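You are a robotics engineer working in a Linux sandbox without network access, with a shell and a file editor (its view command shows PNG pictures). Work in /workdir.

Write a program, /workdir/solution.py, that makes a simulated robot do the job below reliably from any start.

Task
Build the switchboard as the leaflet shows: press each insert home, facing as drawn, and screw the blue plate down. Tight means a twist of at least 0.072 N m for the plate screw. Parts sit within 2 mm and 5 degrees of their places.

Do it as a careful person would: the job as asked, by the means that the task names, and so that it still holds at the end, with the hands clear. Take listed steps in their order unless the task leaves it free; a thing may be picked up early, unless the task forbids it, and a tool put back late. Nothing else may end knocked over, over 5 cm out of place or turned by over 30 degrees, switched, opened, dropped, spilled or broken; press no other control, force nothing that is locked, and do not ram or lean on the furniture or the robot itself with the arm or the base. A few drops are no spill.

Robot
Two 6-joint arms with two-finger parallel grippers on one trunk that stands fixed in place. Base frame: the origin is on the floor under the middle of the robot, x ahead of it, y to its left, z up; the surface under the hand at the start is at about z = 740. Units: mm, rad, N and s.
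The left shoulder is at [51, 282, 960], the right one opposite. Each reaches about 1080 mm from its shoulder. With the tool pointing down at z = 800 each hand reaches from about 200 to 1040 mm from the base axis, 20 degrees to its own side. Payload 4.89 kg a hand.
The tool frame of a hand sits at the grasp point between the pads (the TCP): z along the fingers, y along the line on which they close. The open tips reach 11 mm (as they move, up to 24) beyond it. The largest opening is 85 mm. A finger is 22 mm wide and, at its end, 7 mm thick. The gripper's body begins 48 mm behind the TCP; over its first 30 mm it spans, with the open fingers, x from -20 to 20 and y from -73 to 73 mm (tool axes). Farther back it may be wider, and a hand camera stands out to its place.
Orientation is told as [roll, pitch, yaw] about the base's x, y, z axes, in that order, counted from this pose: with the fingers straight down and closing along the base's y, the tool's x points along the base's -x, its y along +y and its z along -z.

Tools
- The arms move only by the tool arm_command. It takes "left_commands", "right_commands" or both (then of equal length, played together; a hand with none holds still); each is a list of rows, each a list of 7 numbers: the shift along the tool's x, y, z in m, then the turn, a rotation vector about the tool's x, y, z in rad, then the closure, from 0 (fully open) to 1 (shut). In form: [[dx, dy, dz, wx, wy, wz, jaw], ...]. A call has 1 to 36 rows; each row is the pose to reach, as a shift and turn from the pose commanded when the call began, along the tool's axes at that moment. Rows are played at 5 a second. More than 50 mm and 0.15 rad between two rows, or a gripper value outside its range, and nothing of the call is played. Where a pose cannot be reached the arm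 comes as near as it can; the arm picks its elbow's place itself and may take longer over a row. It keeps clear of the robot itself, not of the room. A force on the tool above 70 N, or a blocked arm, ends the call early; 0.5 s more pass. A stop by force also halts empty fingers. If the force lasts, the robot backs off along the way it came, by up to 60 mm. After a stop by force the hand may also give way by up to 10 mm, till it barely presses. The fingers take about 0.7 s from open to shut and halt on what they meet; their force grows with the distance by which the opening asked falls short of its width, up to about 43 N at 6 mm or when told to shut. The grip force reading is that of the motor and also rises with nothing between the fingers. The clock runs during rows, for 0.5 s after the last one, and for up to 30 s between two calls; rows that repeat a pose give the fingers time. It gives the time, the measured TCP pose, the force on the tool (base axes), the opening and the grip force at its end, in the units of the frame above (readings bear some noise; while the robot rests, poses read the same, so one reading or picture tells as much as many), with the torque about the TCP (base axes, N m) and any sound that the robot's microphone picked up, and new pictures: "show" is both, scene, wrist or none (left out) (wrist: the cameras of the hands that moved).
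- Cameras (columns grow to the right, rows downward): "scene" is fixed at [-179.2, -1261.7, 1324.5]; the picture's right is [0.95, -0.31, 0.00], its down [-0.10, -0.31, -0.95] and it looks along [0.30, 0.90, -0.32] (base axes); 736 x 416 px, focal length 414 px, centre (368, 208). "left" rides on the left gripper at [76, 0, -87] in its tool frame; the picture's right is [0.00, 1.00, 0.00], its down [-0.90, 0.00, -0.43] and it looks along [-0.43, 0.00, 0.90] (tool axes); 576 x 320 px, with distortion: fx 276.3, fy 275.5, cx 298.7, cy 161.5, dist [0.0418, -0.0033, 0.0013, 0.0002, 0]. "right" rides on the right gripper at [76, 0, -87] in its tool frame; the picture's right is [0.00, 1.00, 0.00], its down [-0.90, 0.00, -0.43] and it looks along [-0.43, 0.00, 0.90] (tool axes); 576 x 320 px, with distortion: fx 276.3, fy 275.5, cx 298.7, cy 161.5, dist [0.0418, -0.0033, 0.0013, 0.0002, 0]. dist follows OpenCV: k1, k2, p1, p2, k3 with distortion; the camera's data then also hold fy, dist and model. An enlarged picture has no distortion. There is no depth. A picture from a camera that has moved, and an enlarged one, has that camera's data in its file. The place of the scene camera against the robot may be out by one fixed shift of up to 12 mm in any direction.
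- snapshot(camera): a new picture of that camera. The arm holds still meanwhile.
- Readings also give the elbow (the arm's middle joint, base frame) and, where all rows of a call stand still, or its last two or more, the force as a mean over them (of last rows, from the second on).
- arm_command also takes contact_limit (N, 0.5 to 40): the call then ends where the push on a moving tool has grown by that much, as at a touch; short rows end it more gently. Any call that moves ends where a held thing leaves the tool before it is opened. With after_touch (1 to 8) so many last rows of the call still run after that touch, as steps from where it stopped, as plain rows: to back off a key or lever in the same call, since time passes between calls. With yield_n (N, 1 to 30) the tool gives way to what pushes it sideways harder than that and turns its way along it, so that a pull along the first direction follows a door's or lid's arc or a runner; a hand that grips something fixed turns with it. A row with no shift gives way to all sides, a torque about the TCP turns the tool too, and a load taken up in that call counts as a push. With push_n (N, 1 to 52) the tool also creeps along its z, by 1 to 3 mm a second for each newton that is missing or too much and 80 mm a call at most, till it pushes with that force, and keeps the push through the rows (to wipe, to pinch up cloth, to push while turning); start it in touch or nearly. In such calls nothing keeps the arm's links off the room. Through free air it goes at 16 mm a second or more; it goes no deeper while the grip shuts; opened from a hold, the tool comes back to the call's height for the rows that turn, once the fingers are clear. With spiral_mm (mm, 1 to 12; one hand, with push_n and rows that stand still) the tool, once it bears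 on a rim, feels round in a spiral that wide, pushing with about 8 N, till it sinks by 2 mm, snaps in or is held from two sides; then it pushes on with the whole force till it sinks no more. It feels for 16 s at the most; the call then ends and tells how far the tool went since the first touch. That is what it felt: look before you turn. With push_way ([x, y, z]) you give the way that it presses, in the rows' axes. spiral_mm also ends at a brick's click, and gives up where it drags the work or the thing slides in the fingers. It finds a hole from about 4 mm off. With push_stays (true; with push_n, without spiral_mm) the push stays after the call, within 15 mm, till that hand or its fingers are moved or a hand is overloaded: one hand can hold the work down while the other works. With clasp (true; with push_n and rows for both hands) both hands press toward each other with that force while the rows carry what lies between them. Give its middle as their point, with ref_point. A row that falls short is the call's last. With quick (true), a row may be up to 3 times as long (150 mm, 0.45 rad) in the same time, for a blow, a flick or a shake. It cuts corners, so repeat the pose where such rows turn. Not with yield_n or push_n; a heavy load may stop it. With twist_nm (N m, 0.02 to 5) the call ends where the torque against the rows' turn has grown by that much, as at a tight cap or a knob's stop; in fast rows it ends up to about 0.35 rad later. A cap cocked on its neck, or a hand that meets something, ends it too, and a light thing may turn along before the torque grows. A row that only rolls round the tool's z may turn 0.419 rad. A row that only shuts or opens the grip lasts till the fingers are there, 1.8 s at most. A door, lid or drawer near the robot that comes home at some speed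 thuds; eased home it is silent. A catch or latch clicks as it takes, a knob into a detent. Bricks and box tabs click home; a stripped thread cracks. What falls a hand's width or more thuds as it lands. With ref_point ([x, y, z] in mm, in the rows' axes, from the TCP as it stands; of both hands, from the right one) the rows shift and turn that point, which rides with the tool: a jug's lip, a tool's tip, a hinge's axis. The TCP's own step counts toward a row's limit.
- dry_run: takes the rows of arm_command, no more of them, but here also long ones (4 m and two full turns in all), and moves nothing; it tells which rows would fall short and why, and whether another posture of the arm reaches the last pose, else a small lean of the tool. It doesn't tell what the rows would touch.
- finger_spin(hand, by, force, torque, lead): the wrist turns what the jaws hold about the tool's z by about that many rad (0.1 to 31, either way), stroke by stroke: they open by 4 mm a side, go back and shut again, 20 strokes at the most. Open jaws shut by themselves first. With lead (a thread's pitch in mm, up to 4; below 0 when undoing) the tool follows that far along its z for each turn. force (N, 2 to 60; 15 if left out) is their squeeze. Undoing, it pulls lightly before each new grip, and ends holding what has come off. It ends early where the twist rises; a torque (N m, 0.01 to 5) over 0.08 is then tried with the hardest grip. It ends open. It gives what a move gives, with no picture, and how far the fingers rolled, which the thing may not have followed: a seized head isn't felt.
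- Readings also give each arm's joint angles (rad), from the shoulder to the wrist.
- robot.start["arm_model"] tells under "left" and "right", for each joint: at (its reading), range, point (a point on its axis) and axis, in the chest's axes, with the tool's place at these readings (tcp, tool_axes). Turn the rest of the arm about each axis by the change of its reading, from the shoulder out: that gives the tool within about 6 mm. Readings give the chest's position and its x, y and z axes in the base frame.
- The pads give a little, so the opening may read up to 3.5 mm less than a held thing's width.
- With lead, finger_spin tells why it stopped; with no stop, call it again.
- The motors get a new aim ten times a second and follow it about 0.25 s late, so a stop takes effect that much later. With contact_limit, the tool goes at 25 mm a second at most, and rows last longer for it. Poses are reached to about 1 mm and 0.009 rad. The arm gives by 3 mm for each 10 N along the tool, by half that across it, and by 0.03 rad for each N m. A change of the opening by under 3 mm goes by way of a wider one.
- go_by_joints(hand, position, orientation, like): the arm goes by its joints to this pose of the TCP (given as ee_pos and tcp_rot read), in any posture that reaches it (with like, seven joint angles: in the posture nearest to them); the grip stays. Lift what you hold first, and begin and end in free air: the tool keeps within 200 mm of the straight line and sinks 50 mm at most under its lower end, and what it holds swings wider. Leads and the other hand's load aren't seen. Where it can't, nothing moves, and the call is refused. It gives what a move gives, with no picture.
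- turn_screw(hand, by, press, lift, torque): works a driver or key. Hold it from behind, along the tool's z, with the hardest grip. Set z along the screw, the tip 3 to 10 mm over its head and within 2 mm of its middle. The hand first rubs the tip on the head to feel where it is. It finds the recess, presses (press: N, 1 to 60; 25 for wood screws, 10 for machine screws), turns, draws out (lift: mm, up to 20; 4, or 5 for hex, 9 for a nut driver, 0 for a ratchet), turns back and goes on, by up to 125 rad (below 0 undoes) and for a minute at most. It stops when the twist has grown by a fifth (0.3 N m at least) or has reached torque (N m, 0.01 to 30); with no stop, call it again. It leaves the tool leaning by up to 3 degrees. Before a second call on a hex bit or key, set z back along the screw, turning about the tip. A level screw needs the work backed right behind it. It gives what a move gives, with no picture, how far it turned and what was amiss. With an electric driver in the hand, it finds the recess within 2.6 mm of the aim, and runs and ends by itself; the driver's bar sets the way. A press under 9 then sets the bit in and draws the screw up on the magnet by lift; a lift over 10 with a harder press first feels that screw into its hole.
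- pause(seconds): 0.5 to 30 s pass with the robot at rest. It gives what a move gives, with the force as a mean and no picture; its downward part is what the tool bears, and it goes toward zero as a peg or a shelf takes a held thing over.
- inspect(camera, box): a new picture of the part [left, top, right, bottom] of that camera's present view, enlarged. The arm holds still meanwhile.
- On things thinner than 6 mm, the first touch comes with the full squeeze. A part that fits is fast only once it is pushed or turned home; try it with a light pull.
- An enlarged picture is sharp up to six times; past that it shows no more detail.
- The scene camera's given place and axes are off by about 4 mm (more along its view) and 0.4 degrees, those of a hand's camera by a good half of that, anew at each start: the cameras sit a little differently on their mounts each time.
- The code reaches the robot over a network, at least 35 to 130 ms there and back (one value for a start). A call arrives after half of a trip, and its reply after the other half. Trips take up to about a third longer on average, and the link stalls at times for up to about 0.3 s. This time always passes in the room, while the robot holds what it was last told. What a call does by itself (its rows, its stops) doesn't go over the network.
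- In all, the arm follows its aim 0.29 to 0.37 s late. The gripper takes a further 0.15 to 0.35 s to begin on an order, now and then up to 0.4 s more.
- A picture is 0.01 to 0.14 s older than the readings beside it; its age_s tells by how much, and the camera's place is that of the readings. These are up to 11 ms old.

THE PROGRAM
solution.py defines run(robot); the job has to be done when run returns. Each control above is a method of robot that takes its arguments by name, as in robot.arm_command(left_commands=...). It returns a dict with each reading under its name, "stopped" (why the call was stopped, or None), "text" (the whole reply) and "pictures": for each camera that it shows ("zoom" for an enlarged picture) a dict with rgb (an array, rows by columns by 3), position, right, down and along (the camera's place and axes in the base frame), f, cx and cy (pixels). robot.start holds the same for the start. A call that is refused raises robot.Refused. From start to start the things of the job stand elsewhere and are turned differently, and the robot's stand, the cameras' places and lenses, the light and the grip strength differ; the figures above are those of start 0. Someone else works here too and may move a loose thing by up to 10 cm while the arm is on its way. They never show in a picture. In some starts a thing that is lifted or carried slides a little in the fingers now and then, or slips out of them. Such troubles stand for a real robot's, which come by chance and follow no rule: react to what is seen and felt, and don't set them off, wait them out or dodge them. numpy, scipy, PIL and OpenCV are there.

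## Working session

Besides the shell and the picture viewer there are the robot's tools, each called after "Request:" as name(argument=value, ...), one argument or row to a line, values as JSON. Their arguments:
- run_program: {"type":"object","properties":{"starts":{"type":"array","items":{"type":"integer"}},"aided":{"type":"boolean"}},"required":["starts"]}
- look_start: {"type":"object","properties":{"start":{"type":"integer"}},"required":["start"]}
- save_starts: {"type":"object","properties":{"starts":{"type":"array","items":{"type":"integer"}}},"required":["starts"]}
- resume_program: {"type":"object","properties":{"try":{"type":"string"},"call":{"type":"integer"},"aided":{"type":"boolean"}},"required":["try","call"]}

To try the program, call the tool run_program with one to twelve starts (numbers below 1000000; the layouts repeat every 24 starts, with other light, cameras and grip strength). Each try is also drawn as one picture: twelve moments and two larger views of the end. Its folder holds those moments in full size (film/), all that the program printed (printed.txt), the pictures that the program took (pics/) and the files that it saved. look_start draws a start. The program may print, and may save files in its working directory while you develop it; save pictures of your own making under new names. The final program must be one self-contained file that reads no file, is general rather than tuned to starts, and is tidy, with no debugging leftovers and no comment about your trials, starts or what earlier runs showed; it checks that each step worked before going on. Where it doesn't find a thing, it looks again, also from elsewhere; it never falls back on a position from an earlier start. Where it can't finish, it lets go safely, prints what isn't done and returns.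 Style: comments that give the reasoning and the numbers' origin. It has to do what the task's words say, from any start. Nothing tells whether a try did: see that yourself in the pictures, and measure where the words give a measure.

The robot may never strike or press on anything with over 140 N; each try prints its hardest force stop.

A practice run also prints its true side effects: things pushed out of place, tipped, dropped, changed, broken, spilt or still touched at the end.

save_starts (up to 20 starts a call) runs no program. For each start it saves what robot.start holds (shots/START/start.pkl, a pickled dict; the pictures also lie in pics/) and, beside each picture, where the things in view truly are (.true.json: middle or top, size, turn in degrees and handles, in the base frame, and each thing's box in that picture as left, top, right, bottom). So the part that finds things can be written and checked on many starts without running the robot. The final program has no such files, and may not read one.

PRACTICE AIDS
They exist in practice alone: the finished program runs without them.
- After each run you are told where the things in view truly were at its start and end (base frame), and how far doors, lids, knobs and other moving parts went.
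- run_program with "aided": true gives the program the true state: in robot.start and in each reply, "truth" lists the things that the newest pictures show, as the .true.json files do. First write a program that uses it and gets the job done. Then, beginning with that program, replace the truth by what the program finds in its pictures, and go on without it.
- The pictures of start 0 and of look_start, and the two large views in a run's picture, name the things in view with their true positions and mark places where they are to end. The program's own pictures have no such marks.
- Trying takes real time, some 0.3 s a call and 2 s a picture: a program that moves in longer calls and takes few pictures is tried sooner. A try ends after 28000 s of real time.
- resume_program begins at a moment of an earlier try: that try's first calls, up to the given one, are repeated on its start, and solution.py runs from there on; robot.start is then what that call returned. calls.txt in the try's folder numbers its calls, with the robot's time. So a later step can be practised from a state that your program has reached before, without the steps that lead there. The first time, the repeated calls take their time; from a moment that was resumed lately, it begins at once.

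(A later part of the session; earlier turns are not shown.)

```bash
cd /workdir; cat src/10_basics.py src/20_shapes.py
```

```text
"""Builds the switchboard of the leaflet: twelve inserts, the blue plate and its four screws.

Units are mm, rad, N and s.  A pose is a 4 x 4 matrix.  A thing's own frame has its origin in
the middle of its underside, z up, and y toward the side that the leaflet draws at the top.
"""
import collections
import functools
import itertools
import math

import cv2
import numpy as np
from scipy.ndimage import gaussian_filter1d
from scipy.optimize import least_squares
from scipy.spatial.transform import Rotation

TABLE = 740.0                                   # height of the bench, as the task gives it
UP = np.array([0.0, 0.0, 1.0])


# ------------------------------------------------------------------------------------ poses

def shift(x=0.0, y=0.0, z=0.0):
    pose = np.eye(4)
    pose[:3, 3] = x, y, z
    return pose


def turn(x=0.0, y=0.0, z=0.0):
    """The turn by a rotation vector."""
    pose = np.eye(4)
    pose[:3, :3] = cv2.Rodrigues(np.array([x, y, z], float))[0]
    return pose


def inverse(pose):
    return np.linalg.inv(pose)


def carry(pose, points):
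    return np.asarray(points, float) @ pose[:3, :3].T + pose[:3, 3]


def rotation_of(pose):
    return Rotation.from_matrix(pose[:3, :3]).as_rotvec()


def yaw_of(pose):
    return math.atan2(-pose[0, 1], pose[1, 1])


def wrap(angle):
    return (angle + math.pi) % (2 * math.pi) - math.pi


def norm(vector):
    return float(np.linalg.norm(vector))


def gap(a, b):
    """Distance and angle between two poses."""
    return norm(a[:3, 3] - b[:3, 3]), norm(rotation_of(inverse(a) @ b))


def on_table(x, y, yaw=0.0):
    return shift(x, y, TABLE) @ turn(z=yaw)


DOWN = np.diag([-1.0, 1.0, -1.0, 1.0])          # the tool with roll, pitch and yaw at 0


# ----------------------------------------------------------------------------------- shapes

# Colours as a camera shows them, as a share of the bare bench's colour.
BENCH = (1.0, 1.0, 1.0)
CREAM = (1.07, 1.06, 1.02)
WHITE = (1.07, 1.07, 1.08)
BLACK = (0.27, 0.26, 0.28)
HOLE = (0.2, 0.19, 0.19)
GREY = (0.46, 0.46, 0.52)
STEEL = (0.55, 0.55, 0.57)
RED = (0.9, 0.35, 0.35)
GREEN = (0.35, 0.79, 0.42)
BLUE = (0.42, 0.52, 0.88)
SKY = (0.39, 0.72, 0.98)
WOOD = (0.64, 0.44, 0.35)
BRASS = (1.1, 0.9, 0.4)
SIDE_LIGHT = 0.69                               # an upright face against one that looks up


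class Shape:
    """A thing as coloured blocks and upright rods, with points along their edges."""

    def __init__(self, name, size, spacing=2.5, facings=1):
        self.name, self.size = name, np.array(size, float)
        self.spacing = spacing                  # between edge points
        self.facings = facings                  # 2 if it looks the same after half a turn
        self.blocks, self.rods = np.zeros((0, 9)), np.zeros((0, 8))
        self.points, self.tangents = np.zeros((0, 3)), np.zeros((0, 3))

    def add_edge(self, points, tangents):
        self.points = np.vstack([self.points, points])
        self.tangents = np.vstack([self.tangents, np.broadcast_to(tangents, points.shape)])

    def block(self, x, y, width, length, bottom, top, colour, edges=True):
        low = np.array([x - width / 2, y - length / 2, bottom])
        high = np.array([x + width / 2, y + length / 2, top])
        self.blocks = np.vstack([self.blocks, [*low, *high, *colour]])
        flat = top - bottom < 0.5               # a print has one outline, not two
        for axis in range((2 if flat else 3) if edges else 0):
            count = max(4 if flat else 1, round((high - low)[axis] / self.spacing))
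            ends = [(low[k],) if k == axis else (top,) if flat and k == 2 else (low[k], high[k])
                    for k in range(3)]
            for start in itertools.product(*ends):
                steps = (np.arange(count) + 0.5) / count * (high - low)[axis]
                self.add_edge(start + np.outer(steps, np.eye(3)[axis]), np.eye(3)[axis])
        return self

    def rod(self, x, y, radius, bottom, top, colour):
        self.rods = np.vstack([self.rods, [x, y, radius, bottom, top, *colour]])
        angle = np.linspace(0, 2 * math.pi, max(12, round(7 * radius / self.spacing)), False)
        c, s = np.cos(angle), np.sin(angle)
        for z in (top,) if top - bottom < 0.5 else (bottom, top):
            self.add_edge(np.c_[x + radius * c, y + radius * s, z + 0 * c], np.c_[-s, c, 0 * c])
        return self

    def merge(self, part, offset):
        """Takes in another shape, shifted by offset."""
        x, y, z = offset
        self.blocks = np.vstack([self.blocks, part.blocks + [x, y, z, x, y, z, 0, 0, 0]])
        self.rods = np.vstack([self.rods, part.rods + [x, y, 0, z, z, 0, 0, 0]])
        self.add_edge(part.points + offset, part.tangents)

    def boxes(self):
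        """The lowest and the highest corner of each block and rod."""
        return np.reshape([*self.blocks[:, :6], *([x - r, y - r, low, x + r, y + r, top]
                                                  for x, y, r, low, top in self.rods[:, :5])],
                          (-1, 2, 3))

    def outline(self, eye):
        """Edge points and their directions, with the flanks of the rods as seen from eye."""
        points, tangents = [self.points], [self.tangents]
        for x, y, radius, bottom, top in self.rods[:, :5]:
            distance = math.hypot(eye[0] - x, eye[1] - y)
            if top - bottom > 2 and distance > 2 * radius:
                z = np.arange(bottom + 0.8, top - 0.5, self.spacing / 2)
                for side in (-1, 1):
                    a = math.atan2(eye[1] - y, eye[0] - x) + side * math.acos(radius / distance)
                    points.append(np.outer(z, UP) + [x + radius * math.cos(a),
                                                     y + radius * math.sin(a), 0])
                    tangents.append(np.tile(UP, (len(z), 1)))
        return np.vstack(points), np.vstack(tangents)

    def cast(self, eye, rays, up):
        """How far each ray (own frame) goes till it meets the thing, and the colour there."""
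        rays = np.where(abs(rays) < 1e-9, 1e-9, rays)
        depths, lights = [], []
        if len(self.blocks):
            enter, leave, rise = -np.inf, np.inf, 0.0
            for axis in range(3):
                a = (self.blocks[:, axis] - eye[axis]) / rays[:, axis, None]
                b = (self.blocks[:, axis + 3] - eye[axis]) / rays[:, axis, None]
                near = np.minimum(a, b)
                rise = np.where(near > enter, -np.sign(rays[:, axis, None]) * up[axis], rise)
                enter, leave = np.maximum(enter, near), np.minimum(leave, np.maximum(a, b))
            depths.append(np.where((enter < leave) & (enter > 0), enter, np.inf))
            lights.append(rise)
        if len(self.rods):
            x, y, radius, bottom, top = self.rods[:, :5].T
            dx, dy, dz = rays.T[:, :, None]
            level = dx * dx + dy * dy
            abreast = ((x - eye[0]) * dx + (y - eye[1]) * dy) / level
            inside = abreast ** 2 - ((x - eye[0]) ** 2 + (y - eye[1]) ** 2 - radius ** 2) / level
            half = np.sqrt(np.maximum(inside, 0))
            a, b = (bottom - eye[2]) / dz, (top - eye[2]) / dz
            enter = np.maximum(abreast - half, np.minimum(a, b))
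            leave = np.minimum(abreast + half, np.maximum(a, b))
            depths.append(np.where((enter < leave) & (enter > 0), enter, np.inf))
            lights.append(np.where(enter > abreast - half, -np.sign(dz) * up[2], 0.0))
        depths, lights = np.hstack(depths), np.hstack(lights)
        first, index = depths.argmin(1), np.arange(len(rays))
        light = SIDE_LIGHT + (1 - SIDE_LIGHT) * np.clip(lights[index, first], 0, 1)
        colours = np.vstack([self.blocks[:, 6:], self.rods[:, 5:]])
        return depths[index, first], colours[first] * light[:, None]


def middle(shape, pose):
    return carry(pose, [0, 0, shape.size[2] / 2])


def corners(shape, pose):
    half = shape.size / 2
    return carry(pose, list(itertools.product((-half[0], half[0]), (-half[1], half[1]),
                                              (0, shape.size[2]))))


# All sizes below were measured in enlarged pictures taken from several sides.
WIDE, NARROW = 44.6, 21.6                       # an insert's footprint: WIDE long, either across
FOOT, CAP = 14.0, 30.0                          # tops of its dark foot and of its cap
PRINT = 0.002                                   # thickness given to a print or a painted hole


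def insert_shape(name, width, height, colour, facings=1):
    shape = Shape(name, (width, WIDE, height), facings=facings)
    shape.block(0, 0, width, WIDE, 0, FOOT, BLACK)
    return shape.block(0, 0, width, WIDE, FOOT, CAP, colour) if colour else shape


def socket_shape():
    shape = insert_shape("socket", WIDE, CAP, CREAM)
    for x, y, radius in (0, 10.8, 3.8), (-9.4, -9.5, 2.85), (9.4, -9.5, 2.85):
        shape.rod(x, y, radius, CAP, CAP + PRINT, HOLE)
    return shape


def regulator_shape():
    shape = insert_shape("regulator", WIDE, 39, CREAM).rod(0, 0, 11.2, CAP, 39, GREY)
    return shape.block(0, 5.6, 3.0, 10.0, 39, 39 + PRINT, WHITE)


def switch_shape(name, colour, mark):
    # The rocker slopes, so only the top of its raised end is modelled, for the mark.
    shape = insert_shape(name, NARROW, 34, colour)
    shape.block(0, 12, 18, 12, 33, 33.2, colour, False)
    return shape.block(0, 13, 12, 5, 33.2, 33.2 + PRINT, mark)


def lamp_shape():
    return insert_shape("pilot lamp", NARROW, 32, CREAM, 2).block(0, 0, 13, 26, CAP, 31.6, GREEN)


def outlet_shape():
    shape = insert_shape("charging outlet", NARROW, CAP, BLACK, 2)
    for y in -10, 10:
        shape.block(0, y, 14, 6.5, CAP, CAP + PRINT, WHITE)
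        shape.block(0, y, 12.4, 4.8, CAP, CAP + 2 * PRINT, BLACK, False)
        shape.block(0, y, 11, 2, CAP, CAP + 3 * PRINT, BLUE, False)
    return shape


FUSE_FLOOR = 18.0                               # the floor of the fuse base's pocket


def fuse_base_shape():
    shape = insert_shape("fuse base", NARROW, CAP, None, 2)
    shape.block(0, 0, NARROW, WIDE, FOOT, FUSE_FLOOR, CREAM)
    shape.block(0, 0, 15, 33, FUSE_FLOOR, FUSE_FLOOR + PRINT, np.multiply(CREAM, 0.64), False)
    for side in -1, 1:
        shape.block(side * 9.1, 0, 3.4, WIDE, FUSE_FLOOR, CAP, CREAM)
        shape.block(0, side * 19.35, NARROW, 5.9, FUSE_FLOOR, CAP, CREAM)
    return shape


def bridge_shape():
    shape = Shape("fuse bridge", (14, 32, 24), 2.0, 2).block(0, 0, 13.8, 31.8, 0, 24, WHITE)
    return shape.block(0, 0, 5, 26, 24, 24 + PRINT, BLUE)


SHANK, HEAD = 16.0, 4.3                         # lengths of an M5 plate screw


def screw_shape():
    shape = Shape("screw", (9, 9, SHANK + HEAD), 1.2)      # its head mirrors the bench
    shape.rod(0, 0, 2.4, 0.9, SHANK, STEEL).rod(0, 0, 4.5, SHANK, SHANK + HEAD - 0.8, BENCH)
    shape.rod(0, 0, 3.7, SHANK + HEAD - 0.4, SHANK + HEAD, WHITE)
    return shape.rod(0, 0, 2.85, SHANK + HEAD, SHANK + HEAD + PRINT, STEEL)


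RIM, FLOOR, BAY_TOP = 34.0, 14.0, 25.0          # heights in the base: frame, bay floor, bay walls
ROW = 34.0                                      # the two rows lie at y = +ROW and -ROW
WIDE_BAYS = [(x, ROW) for x in (-78, -26, 26, 78)]
NARROW_BAYS = [(x, -ROW) for x in range(-87, 88, 29)]
HOLES = [(-114, -66), (114, 66), (114, -66), (-114, 66)]        # crosswise, as one tightens them


def base_shape():
    shape = Shape("base", (244, 148, RIM), 5.0)
    shape.block(0, 0, 212, 122, 0, FLOOR, BLACK, False)
    for side in -1, 1:
        shape.block(0, side * 67.5, 244, 13, 0, RIM, WOOD)
        shape.block(side * 114, 0, 16, 148, 0, RIM, WOOD)
    for x, y in HOLES:
        shape.rod(x, y, 2.4, RIM, RIM + PRINT, HOLE)
    for bays, width in (WIDE_BAYS, WIDE), (NARROW_BAYS, NARROW):
        row = bays[0][1]
        for side in -1, 1:
            for x, _ in bays:
                shape.block(x, row + side * 11, width, 3.9, FLOOR, FLOOR + PRINT, BRASS)
            shape.block(0, row + side * 24, 204, 3, FLOOR, BAY_TOP, BLACK, False)
        pitch = bays[1][0] - bays[0][0]
        for x in np.arange(len(bays) + 1) * pitch + bays[0][0] - pitch / 2:
            shape.block(x, row, pitch - width - 0.6, 45, FLOOR, BAY_TOP - 1, BLACK, False)
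    return shape


SHEET, RIB, RIB_TOP = 3.0, 7.0, 12.0            # the plate's thickness; its rib's width and top


def plate_shape():
    shape = Shape("plate", (244, 148, RIB_TOP), 5.0)
    shape.block(0, 0, 240, 21.6, 0, SHEET, SKY).block(0, 0, 150, RIB, SHEET, RIB_TOP, SKY)
    for side in -1, 1:
        shape.block(0, side * 65.6, 244, 16.8, 0, SHEET, SKY)
    for bays, window in (WIDE_BAYS, 46.4), (NARROW_BAYS, 23.4):
        sides = [-122] + [x + k * window / 2 for x, _ in bays for k in (-1, 1)] + [122]
        for left, right in zip(sides[::2], sides[1::2]):
            shape.block((left + right) / 2, bays[0][1], right - left, 68, 0, SHEET, SKY)
    for x, y in HOLES:
        shape.rod(x, y, 2.9, SHEET, SHEET + PRINT, (0.6, 0.6, 0.6))
    return shape


SOCKET, REGULATOR, FUSE_BASE = socket_shape(), regulator_shape(), fuse_base_shape()
MAIN_SWITCH = switch_shape("main switch", RED, WHITE)
SWITCH = switch_shape("cream switch", CREAM, RED)
LAMP, OUTLET, BRIDGE, SCREW = lamp_shape(), outlet_shape(), bridge_shape(), screw_shape()
BASE, PLATE = base_shape(), plate_shape()

# The leaflet's steps 2 to 6 in their order: each insert with its seat in the base's frame.
INSERTS = [(shape, shift(*bay, FLOOR)) for shape, bay in zip(
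    [SOCKET, SOCKET, SOCKET, REGULATOR,
     FUSE_BASE, MAIN_SWITCH, SWITCH, SWITCH, SWITCH, LAMP, OUTLET], WIDE_BAYS + NARROW_BAYS)]
INSERTS.append((BRIDGE, shift(*NARROW_BAYS[0], FLOOR + FUSE_FLOOR)))


def tip_depth(opening):
    """How far the finger tips reach beyond the TCP (felt on the bench at these openings)."""
    return float(np.interp(opening, [0, 13, 25, 42, 55, 68, 85],
                           [23.9, 24.2, 24.0, 22.2, 19.8, 16.8, 10.9]))


def finger_shape(opening):
    """The fingers and their links in the tool's frame, for what they hide in a picture."""
    shape, tip = Shape("fingers", (40, 240, 0)), tip_depth(opening)
    # Each piece: from and to (back from the tip), its width, and how far it stands out.
    for front, back, width, out in ((-0.5, 20, 23, 8), (20, 38, 24, 15), (38, 55, 28, 31),
                                    (55, 80, 40, 33)):
        for side in -1, 1:
            shape.block(0, side * (opening + out - 1) / 2, width, out + 1, tip - back,
                        tip - front, BLACK, False)
    return shape
```

```bash
cd /workdir; cat src/30_vision.py src/35_search.py
```

```text
# ----------------------------------------------------------------------------------- vision

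class View:
    """A picture without distortion, the camera's pose, and what the hand hides in it."""

    def __init__(self, picture, in_hand):
        self.rgb = picture["rgb"].astype(np.float32)
        self.height, self.width = self.rgb.shape[:2]
        self.f, self.centre = picture["f"], np.array([picture["cx"], picture["cy"]])
        self.stated = camera_pose(picture)
        self.in_hand = in_hand                  # shapes, with their poses in the tool's frame

    def place(self, camera, tool):
        self.camera, self.tool = camera, tool
        self.blinds = [(shape, tool @ pose) for shape, pose in self.in_hand]
        return self

    def pixels(self, points):
        local = (points - self.camera[:3, 3]) @ self.camera[:3, :3]
        return self.centre + self.f * local[..., :2] / np.maximum(local[..., 2:], 1.0)

    def rays(self, pixels):
        local = np.c_[(pixels - self.centre) / self.f, np.ones(len(pixels))]
        return local @ self.camera[:3, :3].T / np.linalg.norm(local, axis=1)[:, None]

    def inside(self, pixels, margin=2):
        size = np.array([self.width, self.height])
        return ((pixels > margin) & (pixels < size - 1 - margin)).all(-1)

    def colours(self, pixels):
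        return cv2.remap(self.rgb, pixels.astype(np.float32), None, cv2.INTER_LINEAR,
                         borderMode=cv2.BORDER_REPLICATE)

    def scale(self, point):
        """Pixels to the mm at that point."""
        return self.f / max((point - self.camera[:3, 3]) @ self.camera[:3, 2], 1.0)


def camera_pose(picture):
    axes = np.array([picture["right"], picture["down"], picture["along"]], float).T
    pose = shift(*picture["position"])
    pose[:3, :3] = Rotation.from_matrix(axes).as_matrix()
    return pose


def render(scene, eye, rays):
    """Depth and colour along rays through a scene, which is a list of (shape, pose)."""
    depth, colour = np.full(len(rays), np.inf), np.tile(BENCH, (len(rays), 1))
    for shape, pose in scene:
        line = middle(shape, pose) - eye
        near = np.flatnonzero((rays @ line) ** 2 > line @ line - norm(shape.size) ** 2 / 4)
        if len(near):
            far, shade = shape.cast(carry(inverse(pose), eye), rays[near] @ pose[:3, :3],
                                    pose[2, :3])
            nearer = far < depth[near]
            depth[near[nearer]], colour[near[nearer]] = far[nearer], shade[nearer]
    return depth, colour


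class Edges:
    """The edges of a thing that a view should show.

    The step of colour that the model gives for an edge picks that edge out from shadows and
    from its neighbours, which step another way.
    """

    STEP = 0.5                                  # px between samples across an edge

    def __init__(self, view, shape, pose, others=()):
        eye = view.camera[:3, 3]
        own_eye = carry(inverse(pose), eye)
        points, tangents = shape.outline(own_eye)
        # Marks lie inside the outline, on faces that look up; they blur when seen at a graze.
        marks = (abs(points[:, :2]) < shape.size[:2] / 2 - 1.2).all(1) & (points[:, 2] > FOOT + 2)
        grazed = (own_eye - points)[:, 2] < 0.3 * np.linalg.norm(own_eye - points, axis=1)
        shown = view.inside(view.pixels(carry(pose, points))) & ~(marks & grazed)
        points, tangents = points[shown], tangents[shown]
        world = carry(pose, points)
        at = view.pixels(world)
        along = view.pixels(carry(pose, points + 0.1 * tangents)) - at
        along /= np.linalg.norm(along, axis=1)[:, None] + 1e-9
        across = along[:, ::-1] * [-1, 1]
        # Rays right beside the edge tell whether it shows; rays 1.5 px off, whether it stands
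        # clear of other edges.
        probes = np.vstack([at + k * across for k in (-0.05, 0.05, -1.5, 1.5)])
        depth, colour = render([(shape, pose), *others, *view.blinds], eye, view.rays(probes))
        depth, colour = depth.reshape(4, -1), colour.reshape(4, -1, 3)
        step, wider = colour[1] - colour[0], colour[3] - colour[2]
        strength = np.linalg.norm(step, axis=1)
        keep = ((depth[:2].min(0) > np.linalg.norm(world - eye, axis=1) - 0.7) & (strength > 0.3)
                & (np.linalg.norm(step - wider, axis=1) < 0.5 * strength))
        # Turn each normal toward the brighter side, so that one number takes up the blur's bias.
        bright = np.where(step[keep].sum(1) > 0, 1.0, -1.0)[:, None]
        self.view, self.scale = view, view.scale(middle(shape, pose))
        self.points, self.marks, self.at = points[keep], marks[shown][keep], at[keep]
        self.across, self.step = across[keep] * bright, step[keep] * bright / strength[keep, None]
        # A step that only comes from shading may vanish in other light, so it counts for less.
        self.trust = np.minimum(strength[keep], 1.0) ** 2

    def match(self, reach):
        """Picks for each edge the steepest slope within reach of where it should be."""
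        self.reach = reach = max(2.0, reach * self.scale)
        self.found, self.weight = self.at, self.trust
        if len(self.at):
            offsets = np.arange(-round(reach) - 3, round(reach) + 3.1, self.STEP)
            line = self.at[:, None] + offsets[:, None] * self.across[:, None]
            along = self.across[:, None, ::-1] * [-1, 1]
            seen = sum(self.view.colours(line + k * along) for k in (-1, 0, 1)) / 3
            slope = gaussian_filter1d((seen * self.step[:, None]).sum(2), 1.8, axis=1,
                                      order=1) / self.STEP
            inner, offsets = slope[:, 1:-1], offsets[1:-1]
            peak = (inner >= slope[:, :-2]) & (inner > slope[:, 2:]) & (abs(offsets) <= reach)
            worth = np.where(peak, inner * np.exp(-(offsets / reach) ** 2), 0)
            best, index = worth.argmax(1), np.arange(len(slope))
            a, b, c = (slope[index, best + k] for k in range(3))
            offset = offsets[best] + self.STEP * (a - c) / (2 * np.minimum(a - 2 * b + c, -1e-6))
            self.found = self.at + np.clip(offset, -99, 99)[:, None] * self.across
            # Grain gives slopes up to about 3 grey levels a pixel; from 15 on an edge is plain.
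            self.weight = np.where(worth.max(1) > 0, np.clip((b - 3) / 12, 0, 1), 0) * self.trust
        return self

    def misses(self, pose):
        return ((self.view.pixels(carry(pose, self.points)) - self.found) * self.across).sum(1)


def nudged(pose, change, axes, pivot):
    """The pose shifted along and turned about the given axes, through the point pivot."""
    return (shift(*(pivot + axes @ change[:3])) @ turn(*(axes @ change[3:6]))
            @ shift(*-pivot) @ pose)


def sweep(views, shape, pose, reach, swing, others=()):
    """Tries a grid of shifts and turns on the bench; gives the pose with the most edges met."""
    pivot, steps = middle(shape, pose), np.linspace(-1, 1, 17 if swing else 41)
    turns = np.linspace(-swing, swing, 7) if swing else [0.0]
    grid = np.array(list(itertools.product(reach * steps, reach * steps, turns)), np.float32)
    votes = np.zeros(len(grid))
    for view in views:
        edges = Edges(view, shape, pose, others)
        some = slice(None, None, len(edges.at) // 120 + 1)
        if len(edges.at):
            at, moves = edges.at[some], []
            for change in np.eye(6)[[0, 1, 5]] * 0.01:
                moved = carry(nudged(pose, change, np.eye(3), pivot), edges.points[some])
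                moves.append((view.pixels(moved) - at) / 0.01)
            spots = np.tensordot(grid, np.float32(moves), 1) + np.float32(at)
            blur = max(0.9, reach / len(steps) * edges.scale)
            smooth = cv2.GaussianBlur(view.rgb, (0, 0), blur) * blur / 2
            slope = sum(np.einsum("gnc,nc->gn", cv2.remap(
                cv2.Sobel(smooth, -1, 1 - axis, axis, ksize=1), spots, None, cv2.INTER_LINEAR),
                np.float32(edges.step * edges.across[:, [axis]])[some]) for axis in (0, 1))
            votes += slope.clip(-8, 20) @ edges.trust[some] * some.step
    # Where the edges leave a way open, the least shift wins.
    x, y, yaw = grid[np.argmax((votes + 1) * (1 - 0.03 * np.hypot(*grid.T[:2]) / reach))]
    return nudged(pose, np.array([x, y, 0, 0, 0, yaw]), np.eye(3), pivot)


def strictly(marks, outline):
    """The inserts share their outlines, so marks that should show and do not spoil the grade."""
    return outline * np.interp(marks, [0, 0.2, 0.45, 0.9], [0, 0.3, 0.8, 1])


def mildly(marks, outline):
    """For a thing that is known already; the hand's shadow may dim its marks."""
    return (marks + outline) / 2


def fit(views, shape, pose, freedom, reaches=(2.5, 1.2, 0.6), others=(), axes=np.eye(3),
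        judge=mildly):
    """Lays a shape's edges on those in the views.  Gives its pose and a grade from 0 to 1.

    freedom is how far it is expected to be off, along and about the axes.  The grade is what
    judge makes of two shares of edges met: that of its marks and that of its outline.
    """
    start, pivot = pose, middle(shape, pose)
    freedom = np.append(freedom, 0.3)           # last: the blur's bias in px
    change = np.zeros(7)
    fine = min(1.0, shape.size.max() / 30)      # a screw's edges lie closer together
    for reach in reaches:
        edges = [Edges(view, shape, pose, others).match(reach * fine) for view in views]
        weight = np.concatenate([[]] + [edge.weight for edge in edges])
        if weight.sum() < 2:
            return pose, 0.0

        def misses(change):
            moved = nudged(start, change * freedom, axes, pivot)
            return np.concatenate([edge.misses(moved) for edge in edges]) - change[6] * freedom[6]

        slack = max(0.5, edges[0].reach / 5)
        for _ in range(4):                      # Gauss-Newton, with Cauchy weights against strays
            miss = misses(change)
            slopes = np.array([misses(change + 1e-3 * e) - miss for e in np.eye(7)]).T / 1e-3
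            weighted = slopes.T * weight / (1 + (miss / slack) ** 2)
            change -= np.linalg.solve(weighted @ slopes + np.eye(7), weighted @ miss + change)
        pose = nudged(start, change * freedom, axes, pivot)
    trust, marks = (np.concatenate([getattr(edge, name) for edge in edges])
                    for name in ("trust", "marks"))
    close = np.concatenate([np.full(len(edge.at), max(1.0, 0.55 * fine * edge.scale))
                            for edge in edges])
    met = trust * (abs(misses(change)) < close) * (weight > 0.15 * trust)
    # Marks that are out of sight count as half met; an outline that is out of sight, as missed.
    return pose, judge((met[marks].sum() + 1) / (trust[marks].sum() + 2),
                       met[~marks].sum() / (trust[~marks].sum() + 1))


# ----------------------------------------------------------------------------------- search

def bench_colour(rgb):
    """The bare bench's colour at each pixel: the smoothed mean of the bright, plain pixels."""
    small = cv2.resize(rgb, None, fx=0.25, fy=0.25, interpolation=cv2.INTER_AREA)
    light = small.min(2)
    field = np.median(small[light >= 0.7 * np.percentile(light, 90)], 0)
    for spread in 0.3, 0.2:
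        ratio = np.log((small + 1) / (field + 1))
        plain = (abs(ratio.mean(2)) < spread) & (np.ptp(ratio, axis=2) < 0.08)
        weight = plain.astype(np.float32)
        field = ((cv2.GaussianBlur(small * weight[..., None], (0, 0), 12) + 0.01 * field)
                 / (cv2.GaussianBlur(weight, (0, 0), 12)[..., None] + 0.01))
    return cv2.resize(field.astype(np.float32), rgb.shape[1::-1]) + 1


def tones(colours):
    """Colours in units where 1 is a plain difference: 35 % in brightness, or 15 % in hue."""
    logs = np.log(np.asarray(colours, np.float32) + 0.15)
    light = logs.mean(-1, keepdims=True)
    return (logs - light) / 0.15 + light / 0.6


def mismatch(seen, meant):
    """From 0 for like tones up to 1, so that no odd pixel outweighs the others.  Blur and glare
    pale a strong colour, so it may be off by 0.4 of its own distance from the bench's."""
    off, strength = seen - meant, meant - PLAIN
    square = np.einsum("...k,...k", off, off)
    return square / (square + 1 + 0.16 * np.einsum("...k,...k", strength, strength))


PLAIN = tones(BENCH)
FAR = 1e4                                       # the depth where nothing known is in the way


class Evidence:
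    """What a view shows beyond the things whose places are known."""

    def __init__(self, view, scene):
        self.view, self.eye = view, view.camera[:3, 3]
        pixels = np.mgrid[0.5:view.height:2, 0.5:view.width:2].transpose(1, 2, 0)[..., ::-1]
        rays = view.rays(pixels.reshape(-1, 2))
        depth, colour, hand = (
            cv2.resize(layer.reshape(*pixels.shape[:2], -1).astype(np.float32),
                       (view.width, view.height), interpolation=cv2.INTER_NEAREST)
            for layer in (*render(scene, self.eye, rays), render(view.blinds, self.eye, rays)[0]))
        # The hand is drawn only roughly, so it is taken to hide 6 px more all round.
        self.depth = np.minimum(depth, cv2.erode(np.minimum(hand, FAR), np.ones((13, 13))))
        tone = tones(view.rgb / bench_colour(view.rgb))
        colour = cv2.GaussianBlur(colour, (0, 0), 1.0)
        # What is known may lie in a soft shadow, and be 2 px off.
        shaded = tones(0.8 * colour)
        self.odd = np.min([mismatch(tone, tones(colour))]
                          + [mismatch(tone, np.roll(shaded, step, (0, 1)))
                             for step in ((0, 0), (2, 0), (-2, 0), (0, 2), (0, -2))], 0)
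        self.news = (tone - tones(colour)) * np.where(depth < FAR, self.odd ** 2, 1)[..., None]
        self.layers = np.dstack([tone, self.odd])

    def read(self, layer, points, within=5.0):
        """A layer's values at points of the room, and which points nothing known hides."""
        pixels = self.view.pixels(points).astype(np.float32)
        depth = cv2.remap(self.depth, pixels, None, cv2.INTER_NEAREST)
        distance = np.sqrt(np.einsum("...k,...k", points - self.eye, points - self.eye))
        return (cv2.remap(layer, pixels, None, cv2.INTER_LINEAR),
                (depth > distance - within) & self.view.inside(pixels))


def grid_of(low, high, step, level):
    y, x = np.mgrid[low[1]:high[1] + step / 2:step, low[0]:high[0] + step / 2:step]
    return np.dstack([x, y, np.full(x.shape, level)])


def scan(evidence, shape, way, low, high, count, allowed=lambda spots: True):
    """Tries a shape, resting that way, at every place and heading between low and high.

    The views are laid over each other at the height of its top, and compared with the shape
    drawn likewise.  Gives the best poses, each with its correlation.
    """
    box = corners(shape, way)
    step, level = min(shape.size.max() / 24, 4.0), box[:, 2].max()
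    if shape is SCREW:                          # its dark shank shows better than its head
        step, level = 1.2, box[:, 2].mean()
    pad = math.ceil((np.linalg.norm(box[:, :2], axis=1).max() + 7) / step)
    margin = np.full(2, pad * step)
    spots = grid_of(-margin, margin, step, level)
    drawn = 0
    for angle in np.arange(6) * math.pi / 3:
        eye = np.append(180 * heading(angle), level + 360)
        rays = (spots - eye).reshape(-1, 3)
        colour = render([(shape, way)], eye, rays / np.linalg.norm(rays, axis=1)[:, None])[1]
        drawn += tones(cv2.GaussianBlur(colour.reshape(spots.shape), (0, 0), 0.8)) / 6
    window = (abs(spots[..., :2]) < box[:, :2].max(0) + 6).all(2).astype(np.float32)

    spots = grid_of(low - margin, high + margin, step, level)
    picture, seen = np.zeros(spots.shape, np.float32), np.zeros(spots.shape[:2], np.float32)
    for item in evidence:
        news, free = item.read(item.news, spots)
        weight = free * (400 / np.linalg.norm(spots - item.eye, axis=2)) ** 4    # near is sharp
        picture += weight[..., None] * news
        seen += weight
    picture /= seen[..., None] + 0.05
    layers = [*cv2.split(picture), (picture ** 2).sum(2)]

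    facings = shape.facings if abs(way[2, 2]) > 0.9 else 1
    yaws = np.arange(0, 2 * math.pi / facings, min(math.pi / 18, 12 / shape.size.max()))
    scores = []
    for yaw in yaws[:1] if shape is SCREW and way[2, 2] > 0.9 else yaws:
        spin = cv2.getRotationMatrix2D((pad, pad), -math.degrees(yaw), 1)
        mask, model = (cv2.warpAffine(layer, spin, window.shape, borderMode=cv2.BORDER_REPLICATE)
                       for layer in (window, drawn))
        mask /= mask.sum()
        model -= np.tensordot(mask, model, 2)
        *means, square = (cv2.matchTemplate(layer, mask, cv2.TM_CCORR) for layer in layers)
        shared = cv2.matchTemplate(picture, model * mask[..., None], cv2.TM_CCORR)
        scores.append(2 * shared / (square - sum(mean ** 2 for mean in means)
                                    + (mask[..., None] * model ** 2).sum()))
    best, found = np.max(scores, 0) * allowed(spots[pad:-pad, pad:-pad]), []
    while len(found) < count and best.max() > 0.25:
        i, j = np.unravel_index(best.argmax(), best.shape)
        yaw = yaws[np.argmax([score[i, j] for score in scores])]
        found.append((shift(*spots[i + pad, j + pad, :2]) @ turn(z=yaw) @ way, best[i, j]))
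        cv2.circle(best, (int(j), int(i)), round(0.45 * shape.size.max() / step), 0, -1)
    return found


@functools.lru_cache(None)
def samples(shape):
    """Patches of a shape's surface: places, normals, tones when level and upright, and areas."""
    step = math.sqrt(shape.size @ np.roll(shape.size, 1)) / 18          # about 650 patches
    centre, rows = shape.size * UP / 2, []
    for axis, side in itertools.product(range(3), (-1, 1)):
        normal, u, v = np.roll(np.diag(shape.size), -axis, 0)
        normal = side * normal / shape.size[axis]
        counts = np.array([max(2, round(norm(edge) / step)) for edge in (u, v)])
        shares = (np.array(list(np.ndindex(*counts))) + 0.5) / counts - 0.5
        eye = centre + 1e5 * normal
        rays = (centre + shares @ [u, v] - eye) / 1e5
        depths, colours = shape.cast(eye, rays, normal)
        rows += [[*(eye + ray * depth), *normal, *tones(colour), *tones(colour * SIDE_LIGHT),
                  norm(u) * norm(v) / counts.prod()]
                 for ray, depth, colour in zip(rays, depths, colours) if depth < np.inf]
    rows = np.array(rows, np.float32)
    # Small marks tell the shapes apart, so a rare colour counts for more.
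    _, colour, count = np.unique(rows[:, 6:9], axis=0, return_inverse=True, return_counts=True)
    rows[:, 12] *= np.minimum(np.sqrt(count.max() / count), 4)[colour.ravel()]
    return np.split(rows, [3, 6, 9, 12], 1)


def gains(evidence, shape, poses):
    """For many poses: how much of what is odd in the views the shape's patches would explain."""
    points, normals, level, upright, area = samples(shape)
    poses = poses.astype(np.float32)
    spots = points @ poses[:, :3, :3].transpose(0, 2, 1) + poses[:, None, :3, 3]
    meant = upright + np.clip(poses[:, 2, :3] @ normals.T, 0, 1)[..., None] * (level - upright)
    total = 0
    for item in evidence:
        layers, free = item.read(item.layers, spots, 3.0)
        sight = np.einsum("nk,nkj->nj", item.eye - poses[:, :3, 3], poses[:, :3, :3])
        facing = np.maximum(sight @ normals.T, 0) / np.linalg.norm(sight, axis=1)[:, None]
        total += ((layers[..., 3] - mismatch(layers[..., :3], meant)) * facing * free) @ area[:, 0]
    return total


def breed(evidence, shape, spots, chance):
    """Finds a thing that may lie anyhow on others, near one of the spots.

    Of many random poses the best ones, no two alike, are kept and varied ever less.
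    """
    size, centre = shape.size.max(), shift(z=shape.size[2] / 2)
    ways = np.array(resting(shape)) @ centre
    poses = ways[chance.integers(len(ways), size=3000)]
    spin = Rotation.from_rotvec(np.outer(chance.uniform(-math.pi, math.pi, len(poses)), UP))
    poses[:, :3, :3] = spin.as_matrix() @ poses[:, :3, :3]
    poses[:, :3, 3] += spots[chance.integers(len(spots), size=len(poses))]
    for vary, count in zip(np.geomspace(1, 0.08, 12), np.geomspace(50, 5, 12)):
        noise = vary * chance.normal(size=(len(poses), 6))
        noise[::30] = 0
        poses[:, :3, 3] += noise[:, :3] * size / 8
        noise[:, 3:] *= min(0.3, 15 / size)
        poses[:, :3, :3] = Rotation.from_rotvec(noise[:, 3:]).as_matrix() @ poses[:, :3, :3]
        rest, best = poses[np.argsort(-gains(evidence, shape, poses @ inverse(centre)))], []
        while len(rest) and len(best) < count:
            best.append(rest[0])
            rest = rest[(np.linalg.norm((rest - rest[0])[:, :3, 3], axis=1) > size / 3)
                        | (np.einsum("nij,ij->n", rest[:, :3, :3], rest[0, :3, :3]) < 2.6)]
        poses = np.repeat(best, 30, 0)
    return list(best @ inverse(centre))


def is_flat(shape):
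    return shape.size[0] == BASE.size[0]


def resting(shape):
    """The ways that a shape can rest on a level face, over the origin; the first is upright."""
    if is_flat(shape):
        return [np.eye(4)]
    if shape is SCREW:                          # it lies on the rims of its head and of its tip
        return [np.eye(4), shift(z=3.7) @ turn(y=math.pi / 2 - 0.15) @ shift(z=-shape.size[2] / 2)]
    size = np.minimum(shape.size, [99, 99, CAP])
    turns = [np.eye(4), turn(y=math.pi / 2), turn(x=math.pi / 2), turn(y=math.pi)]
    return [shift(z=abs(way[2, :3]) @ size / 2) @ way @ shift(z=-size[2] / 2) for way in turns]


def twins(shape, pose):
    """The pose, and those in which the shape fills the same room but shows other marks."""
    if shape is SCREW:
        return [pose]
    count = (4 if shape.size[0] == shape.size[1] else 2) // shape.facings
    poses = [pose @ turn(z=2 * math.pi * k / count) for k in range(count)]
    if pose[2, 2] < 0.7:
        poses += [pose @ shift(z=min(shape.size[2], CAP)) @ turn(y=math.pi) for pose in poses]
    return poses


def tilt_of(pose):
    return math.acos(np.clip(pose[2, 2], -1, 1))


def is_level(shape, pose):
    """Whether a pose is one of those in which a thing rests on the bench itself."""
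    return any(abs(way[2, 3] + TABLE - pose[2, 3]) < 5 and abs(way[2, 2] - pose[2, 2]) < 1e-6
               for way in resting(shape))


def leeway(shape, pose, loose=False):
    """How far a thing may be off its pose.  One view tells the distance of a small thing only
    to 2 mm, so its height and tilt are kept unless it is to be fitted loose."""
    spin = 0.0 if shape is SCREW and tilt_of(pose) < 0.1 else 1.0
    if loose:
        return 30, 30, 6, 0.2, 0.2, spin
    return 30, 30, 0.7 if is_flat(shape) else 0.05, 0, 0, spin


def recognise(views, shape, pose, others, reach):
    """Fits a shape near a pose, in all the ways that it may face.  Gives pose and grade."""
    views = [view for view in views if view.inside(view.pixels(middle(shape, pose)))]
    loose = len(views) > 1 and not is_level(shape, pose)
    freedom = leeway(shape, pose, loose)
    swing = freedom[5] * min(0.2, 2 * reach / shape.size.max())
    judge = mildly if shape is SCREW else strictly
    return max((fit(views, shape, sweep(views, shape, twin, reach, swing, others), freedom,
                    (4, 2.5, 1.2, 0.6)[not loose:], others, judge=judge)
                for twin in twins(shape, pose)), key=lambda result: result[1])
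```

```bash
cd /workdir; cat src/37_bench.py src/40_arm.py
```

```text
# ---------------------------------------------------------------------------- the bench's map

def disc(radius):
    return cv2.getStructuringElement(cv2.MORPH_ELLIPSE, (2 * round(radius) + 1,) * 2)


class Bench:
    """A map of the bench: where it is bare, and how high what else stands there may be."""

    CELL, LOW, HIGH = 2.0, np.array([100.0, -1000.0]), np.array([1500.0, 1000.0])
    SMALL, TALL = 28.0, 275.0                   # heights taken for small things, and for a leaflet

    def __init__(self):
        self.grid = grid_of(self.LOW, self.HIGH, self.CELL, TABLE)
        self.bare = np.zeros(self.grid.shape[:2], np.uint8)
        self.open = self.bare == 0              # where there is mostly bare bench near by
        self.clutter = np.full(self.bare.shape, TABLE, np.float32)

    def cells(self, points):
        return np.rint((points[..., :2] - self.LOW) / self.CELL).astype(np.int32)

    def under(self, layer, points):
        cells = self.cells(points).clip(0, np.array(layer.shape[::-1]) - 1)
        return layer[cells[..., 1], cells[..., 0]]

    def grown(self, layer, by):
        """The layer spread by that many mm; below 0 it shrinks."""
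        return (cv2.dilate if by > 0 else cv2.erode)(layer, disc(abs(by) / self.CELL))

    def heights(self, scene):
        """The height of the known things in each cell."""
        pieces = [carry(pose, list(itertools.product(*box.T)))
                  for shape, pose in scene for box in shape.boxes()]
        layer = np.full(self.bare.shape, TABLE, np.float32)
        for piece in sorted(pieces, key=lambda piece: piece[:, 2].max()):
            cv2.fillConvexPoly(layer, cv2.convexHull(self.cells(piece)), piece[:, 2].max())
        return layer

    def learn(self, evidence, scene):
        """Takes as bare what most views show so; the known things are kept apart."""
        plain, seen = np.zeros((2, *self.bare.shape))
        for item in evidence:
            odd, free = item.read(cv2.dilate(item.odd, disc(1)), self.grid)
            plain += free & (odd < 0.4)
            seen += free
        known = self.grown((self.heights(scene) > TABLE).astype(np.uint8), 12)
        taken, mixed = (plain <= seen / 2) * (1 - known), (plain < seen) * (1 - known)
        # White paper looks like the bench, but its print shifts from view to view.  So what is
        # odd in any view is joined over gaps of 50 mm; if 110 mm across, it is a large thing.
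        joined = self.grown(self.grown(taken | mixed, 25), -25) * (1 - known)
        large = self.grown(self.grown(joined, -55), 80) * joined
        self.bare = 1 - (taken | large)
        self.open = (cv2.blur(np.float32(taken), (20, 20)) < 0.3) & (self.grown(large, -40) == 0)
        # A mat or the floor is odd in all views.  Other large things at the back are taken for
        # leaflets, which have a blank rim 25 mm wide and lean back at 70 degrees.
        flat = self.grown(self.grown((plain == 0) * (seen > 0) * (1 - known), -40), 70)
        upright = self.grown(self.grown(joined * (1 - flat), -50), 75) * joined * (1 - flat)
        upright = self.grown(self.grown(upright, 60), -35)
        columns = np.nonzero(known)[1]
        upright[:, :round(columns.mean())] = 0
        upright[:, columns.max() + round(150 / self.CELL):] = 1         # there may be a wall
        upright *= np.cumsum(known[:, ::-1], 1)[:, ::-1] == 0           # none before a part
        rise = 2.75 * self.CELL * np.cumsum(np.maximum.accumulate(upright, 1), 1)
        self.clutter = TABLE + np.clip(rise, self.SMALL * (1 - self.bare), self.TALL)

    def free_spots(self, scene, room):
        """Places with at least that much bare bench all round, 40 mm apart, and their room."""
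        free = self.bare * (np.maximum(self.heights(scene), self.clutter) <= TABLE)
        space = cv2.distanceTransform(free, cv2.DIST_L2, 5)[::20, ::20] * self.CELL
        return self.grid[::20, ::20][space > room], space[space > room]


# -------------------------------------------------------------------------------------- arms

class Trouble(Exception):
    """A step did not work out; the text says what was seen or felt."""


def heading(angle):
    return np.array([math.cos(angle), math.sin(angle)])


def leaning(lean):
    """The turn that makes the fingers point that way off straight down; its length is the angle."""
    return turn(lean[1], -lean[0], 0)


def tool_pose(point, yaw, lean=(0.0, 0.0)):
    return shift(*point) @ leaning(lean) @ turn(z=yaw) @ DOWN


def lean_of(pose):
    level = pose[:2, 2]
    return level * math.atan2(norm(level), -pose[2, 2]) / max(norm(level), 1e-9)


@functools.lru_cache(None)
def hand_points(opening):
    """Points all over the hand, in the tool's frame; closer together toward the finger tips."""
    body = [[-20, -73, -78, 20, 73, -48], [-42, -45, -190, 42, 45, -78],
            [20, -45, -125, 102, 45, -72]]     # the task's figures; last, the camera
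    points = []
    for box in [*finger_shape(opening).blocks[:, :6], *body]:
        low, high = np.reshape(box, (2, 3))
        step = np.interp(tip_depth(opening) - high[2], [0, 70], [4, 22])
        counts = np.ceil((high - low) / step).astype(int)
        shares = np.array(list(np.ndindex(*counts + 1))) / counts
        points.append(low + (high - low) * shares[(shares % 1 == 0).any(1)])
    return np.vstack(points)


class Arm:
    """One arm with its gripper and camera."""

    STRIDE, SWING = 45.0, 0.14                  # of a row; the robot takes 50 mm and 0.15 rad
    JOINT = 50 * np.array([[*heading(k * math.pi / 4), -0.7] for k in range(8)] + [[0, 0, -1.1]])

    def __init__(self, robot, side):
        self.robot, self.side = robot, side
        model = robot.start["arm_model"][side]
        point, axis = np.array(model["point"]), np.array(model["axis"])
        self.foot = point[0] + robot.start["chest position"]
        # Lengths from the robot's own model: upper arm and forearm, the wrist's sideways
        # offset, its short link, and the way from its middle to the TCP.
        links = [point[3] - point[1], point[4] - point[3]]
        self.span = sum(norm(link - axis[1] * (link @ axis[1])) for link in links)
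        self.offset = (point[6] - point[0]) @ axis[1]
        self.link = abs((point[6] - point[4]) @ axis[5])
        self.hand = abs((model["tcp"] - point[5]) @ axis[6])
        self.roll_limit = model["range"][6][1]
        sign = np.sign(self.foot[1])            # parked, it is out of the other arm's way
        self.parked = tool_pose([400, 700 * sign, TABLE + 340], 0.6 * sign)

        self.bias = np.zeros(3)                 # added to its readings, see calibrate
        self.fix = np.eye(4)                    # from the camera's stated place to its true one
        self.asked = 85.0                       # the opening asked of the fingers
        self.load = self.held = None            # the thing held, and its pose in the tool's frame
        self.width = 0.0                        # its width between the pads
        self.read(robot.start)
        picture = robot.start["pictures"][side]
        self.lens = picture["f"], np.array([picture["cx"], picture["cy"]])
        self.frame = np.array(picture["rgb"].shape[1::-1])
        self.mount = inverse(self.pose) @ camera_pose(picture)

    def read(self, reply):
        self.pose = shift(*self.bias + reply[self.side + "_ee_pos"])
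        self.pose[:3, :3] = (Rotation.from_euler("xyz", reply[self.side + "_tcp_rot"]).as_matrix()
                             @ DOWN[:3, :3])
        self.opening = reply[self.side + "_gripper_width"]
        self.force = np.array(reply[self.side + "_ft_force"])
        self.stopped, self.text = reply["stopped"] or "", reply["text"]

    # ---- reach

    def bearing(self, point):
        return math.atan2(point[1] - self.foot[1], point[0] - self.foot[0])

    def posture(self, pose):
        """For a pose of the tool: the length that the arm has to spare, its bearing, the roll of
        its wrist, and the places of the wrist's three joints."""
        wrist = carry(pose, [0, 0, -self.hand])
        sideways = self.offset / max(norm((wrist - self.foot)[:2]), abs(self.offset))
        bearing = self.bearing(wrist) - math.asin(sideways)
        (x, y, z), (c, s) = pose[:3, 2], heading(bearing)
        link = np.array([-z * c, -z * s, x * c + y * s])
        link /= max(norm(link), 1e-9)
        bend = wrist - self.link * link
        end = bend - self.offset * np.array([-s, c, 0])
        roll = math.atan2(-link @ pose[:3, 1], -link @ pose[:3, 0])
        return self.span - norm(end - self.foot), bearing, roll, np.array([wrist, bend, end])

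    def reaches(self, pose, spare=6.0):
        """With under 6 mm to spare the elbow is within 0.25 rad of straight."""
        left, _, roll, _ = self.posture(pose)
        return left > spare and abs(roll) < self.roll_limit - 0.06

    def drawn_in(self, pose):
        """The pose, moved toward the arm's foot as far as it is beyond reach."""
        for _ in range(6):
            left, bearing, _, _ = self.posture(pose)
            pose = shift(*min(left - 2, 0) * heading(bearing)) @ pose
        return pose

    def body(self, pose, opening):
        """Points on the hand and under the wrist's joints."""
        joints = self.posture(pose)[3][:, None] + self.JOINT
        return np.vstack([carry(pose, hand_points(round(opening))), *joints])

    def angles(self, pose):
        """Yaw and lean of a pose; the yaw is counted the way that the wrist can go."""
        lean = lean_of(pose)
        yaw = yaw_of(leaning(-lean) @ pose)
        _, bearing, roll, _ = self.posture(pose)
        return bearing + roll + wrap(yaw - bearing - roll), lean

    # ---- moves

    def play(self, poses, openings=None, **options):
        """Plays poses as rows.  They count from where the tool is, so misses do not add up."""
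        back, rows = inverse(self.pose), []
        for pose, self.asked in zip(poses, openings or [self.asked] * len(poses)):
            step = back @ pose
            rows.append([*map(float, step[:3, 3] / 1000), *map(float, rotation_of(step)),
                         float(np.clip(1 - self.asked / 85, 0, 1))])
        try:
            self.read(self.robot.arm_command(**{self.side + "_commands": rows}, **options))
        except self.robot.Refused as refusal:
            raise Trouble(f"a move was refused ({refusal})") from refusal
        if self.load:
            self.load.pose = self.pose @ self.held
            if "left the tool" in self.stopped or self.opening < self.width / 2:
                self.load = None
                raise Trouble("it left the fingers")

    def path(self, start, goal, stride=STRIDE):
        (yaw0, lean0), (yaw1, lean1) = self.angles(start), self.angles(goal)
        count = max(1, math.ceil(max(gap(start, goal)[0] / stride,
                                     (abs(yaw1 - yaw0) + norm(lean1 - lean0)) / self.SWING)))
        return [tool_pose(start[:3, 3] + k * (goal - start)[:3, 3], yaw0 + k * (yaw1 - yaw0),
                          lean0 + k * (lean1 - lean0)) for k in np.arange(1, count + 1) / count]

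    def move(self, *goals, stride=STRIDE, rest=1, **options):
        """Goes through the goals in straight lines, then rests for some rows."""
        poses = [pose for a, b in zip((self.pose, *goals), goals)
                 for pose in self.path(a, b, stride)] + [goals[-1]] * rest
        while poses:
            poses[:1] = self.path(self.pose, poses[0], self.STRIDE + 4)
            # A call turns by less than half a turn, where a rotation vector would flip over.
            count = 1
            while count < min(36, len(poses)) and gap(self.pose, poses[count])[1] < 2.6:
                count += 1
            self.play(poses[:count], **options)
            if self.stopped or gap(self.pose, poses[count - 1])[0] > 15:
                raise Trouble(f"the {self.side} arm stopped short ({self.stopped})")
            del poses[:count]

    def creep(self, goal):
        """A slow move near things, which ends at a touch."""
        self.move(goal, stride=5.0, contact_limit=8.0)

    def rise(self, height):
        self.move(self.drawn_in(shift(z=height) @ self.pose), stride=15.0)

    def servo(self, goal, within, swing, tries=6):
        """A move misses by up to 1 mm.  Short ones take that out; they overshoot, hence 0.7."""
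        for _ in range(tries):
            way, spin = (goal - self.pose)[:3, 3], rotation_of(goal @ inverse(self.pose))
            if norm(way[:2]) < within and abs(way[2]) < 0.7 and abs(spin[2]) < swing:
                break
            change = np.append(0.7 * way, np.clip(spin * [0.3, 0.3, 0.7], -0.08, 0.08))
            self.play([nudged(self.pose, change, np.eye(3), self.pose[:3, 3])] * 2)

    def push(self, force, rows, **options):
        """Creeps straight down till it bears with that force, for so many rows."""
        self.play([self.pose] * rows, push_n=force, push_way=list(map(float, -self.pose[2, :3])),
                  **options)

    def grip(self, opening):
        self.play([self.pose] * 3, [opening] * 3)

    def release(self, play):
        """Takes the push off (the arm gives 0.3 mm a newton), then opens by play."""
        self.move(shift(z=0.3 * np.clip(self.force[2] - 1, 0, 25)) @ self.pose)
        self.load = None
        self.grip(self.width + play)

    # ---- camera

    def aim(self, point, bearing, slant, distance):
        """The tool's pose that has the camera see point from that distance, along a line with
        that bearing and slant from straight down.  The point is 0.1 rad off the picture's
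        middle, away from the fingers."""
        own_slant = math.acos(self.mount[2, 2])
        line = np.append(math.sin(slant) * heading(bearing), -math.cos(slant))
        pose = tool_pose(point - distance * line, bearing,
                         (slant + 0.1 - own_slant) * heading(bearing))
        return pose @ shift(*-self.mount[:3, 3])

    def look(self, points=None, margin=6.0):
        """An enlarged picture that holds the points, or the whole view; it has no distortion."""
        box = [0, 0, *self.frame]
        if points is not None:
            local = carry(inverse(self.pose @ self.mount @ self.fix), points)
            pixels = self.lens[1] + self.lens[0] * local[:, :2] / np.maximum(local[:, 2:], 20)
            edge = margin * self.lens[0] / max(local[:, 2].mean(), 20)
            low = np.clip(pixels.min(0) - edge, 0, self.frame - 20)
            high = np.clip(pixels.max(0) + edge, low + 20, self.frame)
            box = [*low, *high]
        reply = self.robot.inspect(camera=self.side, box=[int(value) for value in box])
        in_hand = [(finger_shape(self.opening), np.eye(4))]
        if self.load and points is None:
            in_hand.append((self.load.shape, self.held))
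        return self.place(View(reply["pictures"]["zoom"], in_hand))

    def place(self, view):
        stated = shift(*self.bias) @ view.stated
        return view.place(stated @ self.fix, stated @ inverse(self.mount))

    def calibrate(self, views, pose):
        """Finds the camera's true place on the hand from views of the base from all round.

        Gives the base's pose as this arm measures it.
        """
        # The task gives the mount's error as about 2.5 mm and 0.004 rad, more along the view.
        freedom = np.array([20, 20, 3, 0, 0, 0.2, 4, 4, 8, 0.005, 0.005, 0.005, 0.3])
        change = np.zeros(len(freedom))
        guesses = [sweep([view], BASE, pose, 12, 0.05) for view in views]

        def unpack(change):
            change = change * freedom
            self.fix = shift(*change[6:9]) @ turn(*change[9:12])
            for view in views:
                self.place(view)
            return nudged(pose, change, np.eye(3), pose[:3, 3])

        def misses(change):
            moved, blur = unpack(change), change[12] * freedom[12]
            return np.concatenate([edge.weight * (edge.misses(moved) - blur) for edge in edges]
                                  + [0.5 * change])

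        for reach in 4.0, 2.0, 1.0:
            edges = [Edges(view, BASE, guess).match(reach) for view, guess in zip(views, guesses)]
            change = least_squares(misses, change, loss="soft_l1", f_scale=0.3, max_nfev=25).x
            guesses = [unpack(change)] * len(views)
        return guesses[0]

    def agree(self, measured, agreed):
        """Shifts the readings, so that both arms tell the same place for one point."""
        self.bias = self.bias + agreed - measured
        self.pose = shift(*agreed - measured) @ self.pose
```

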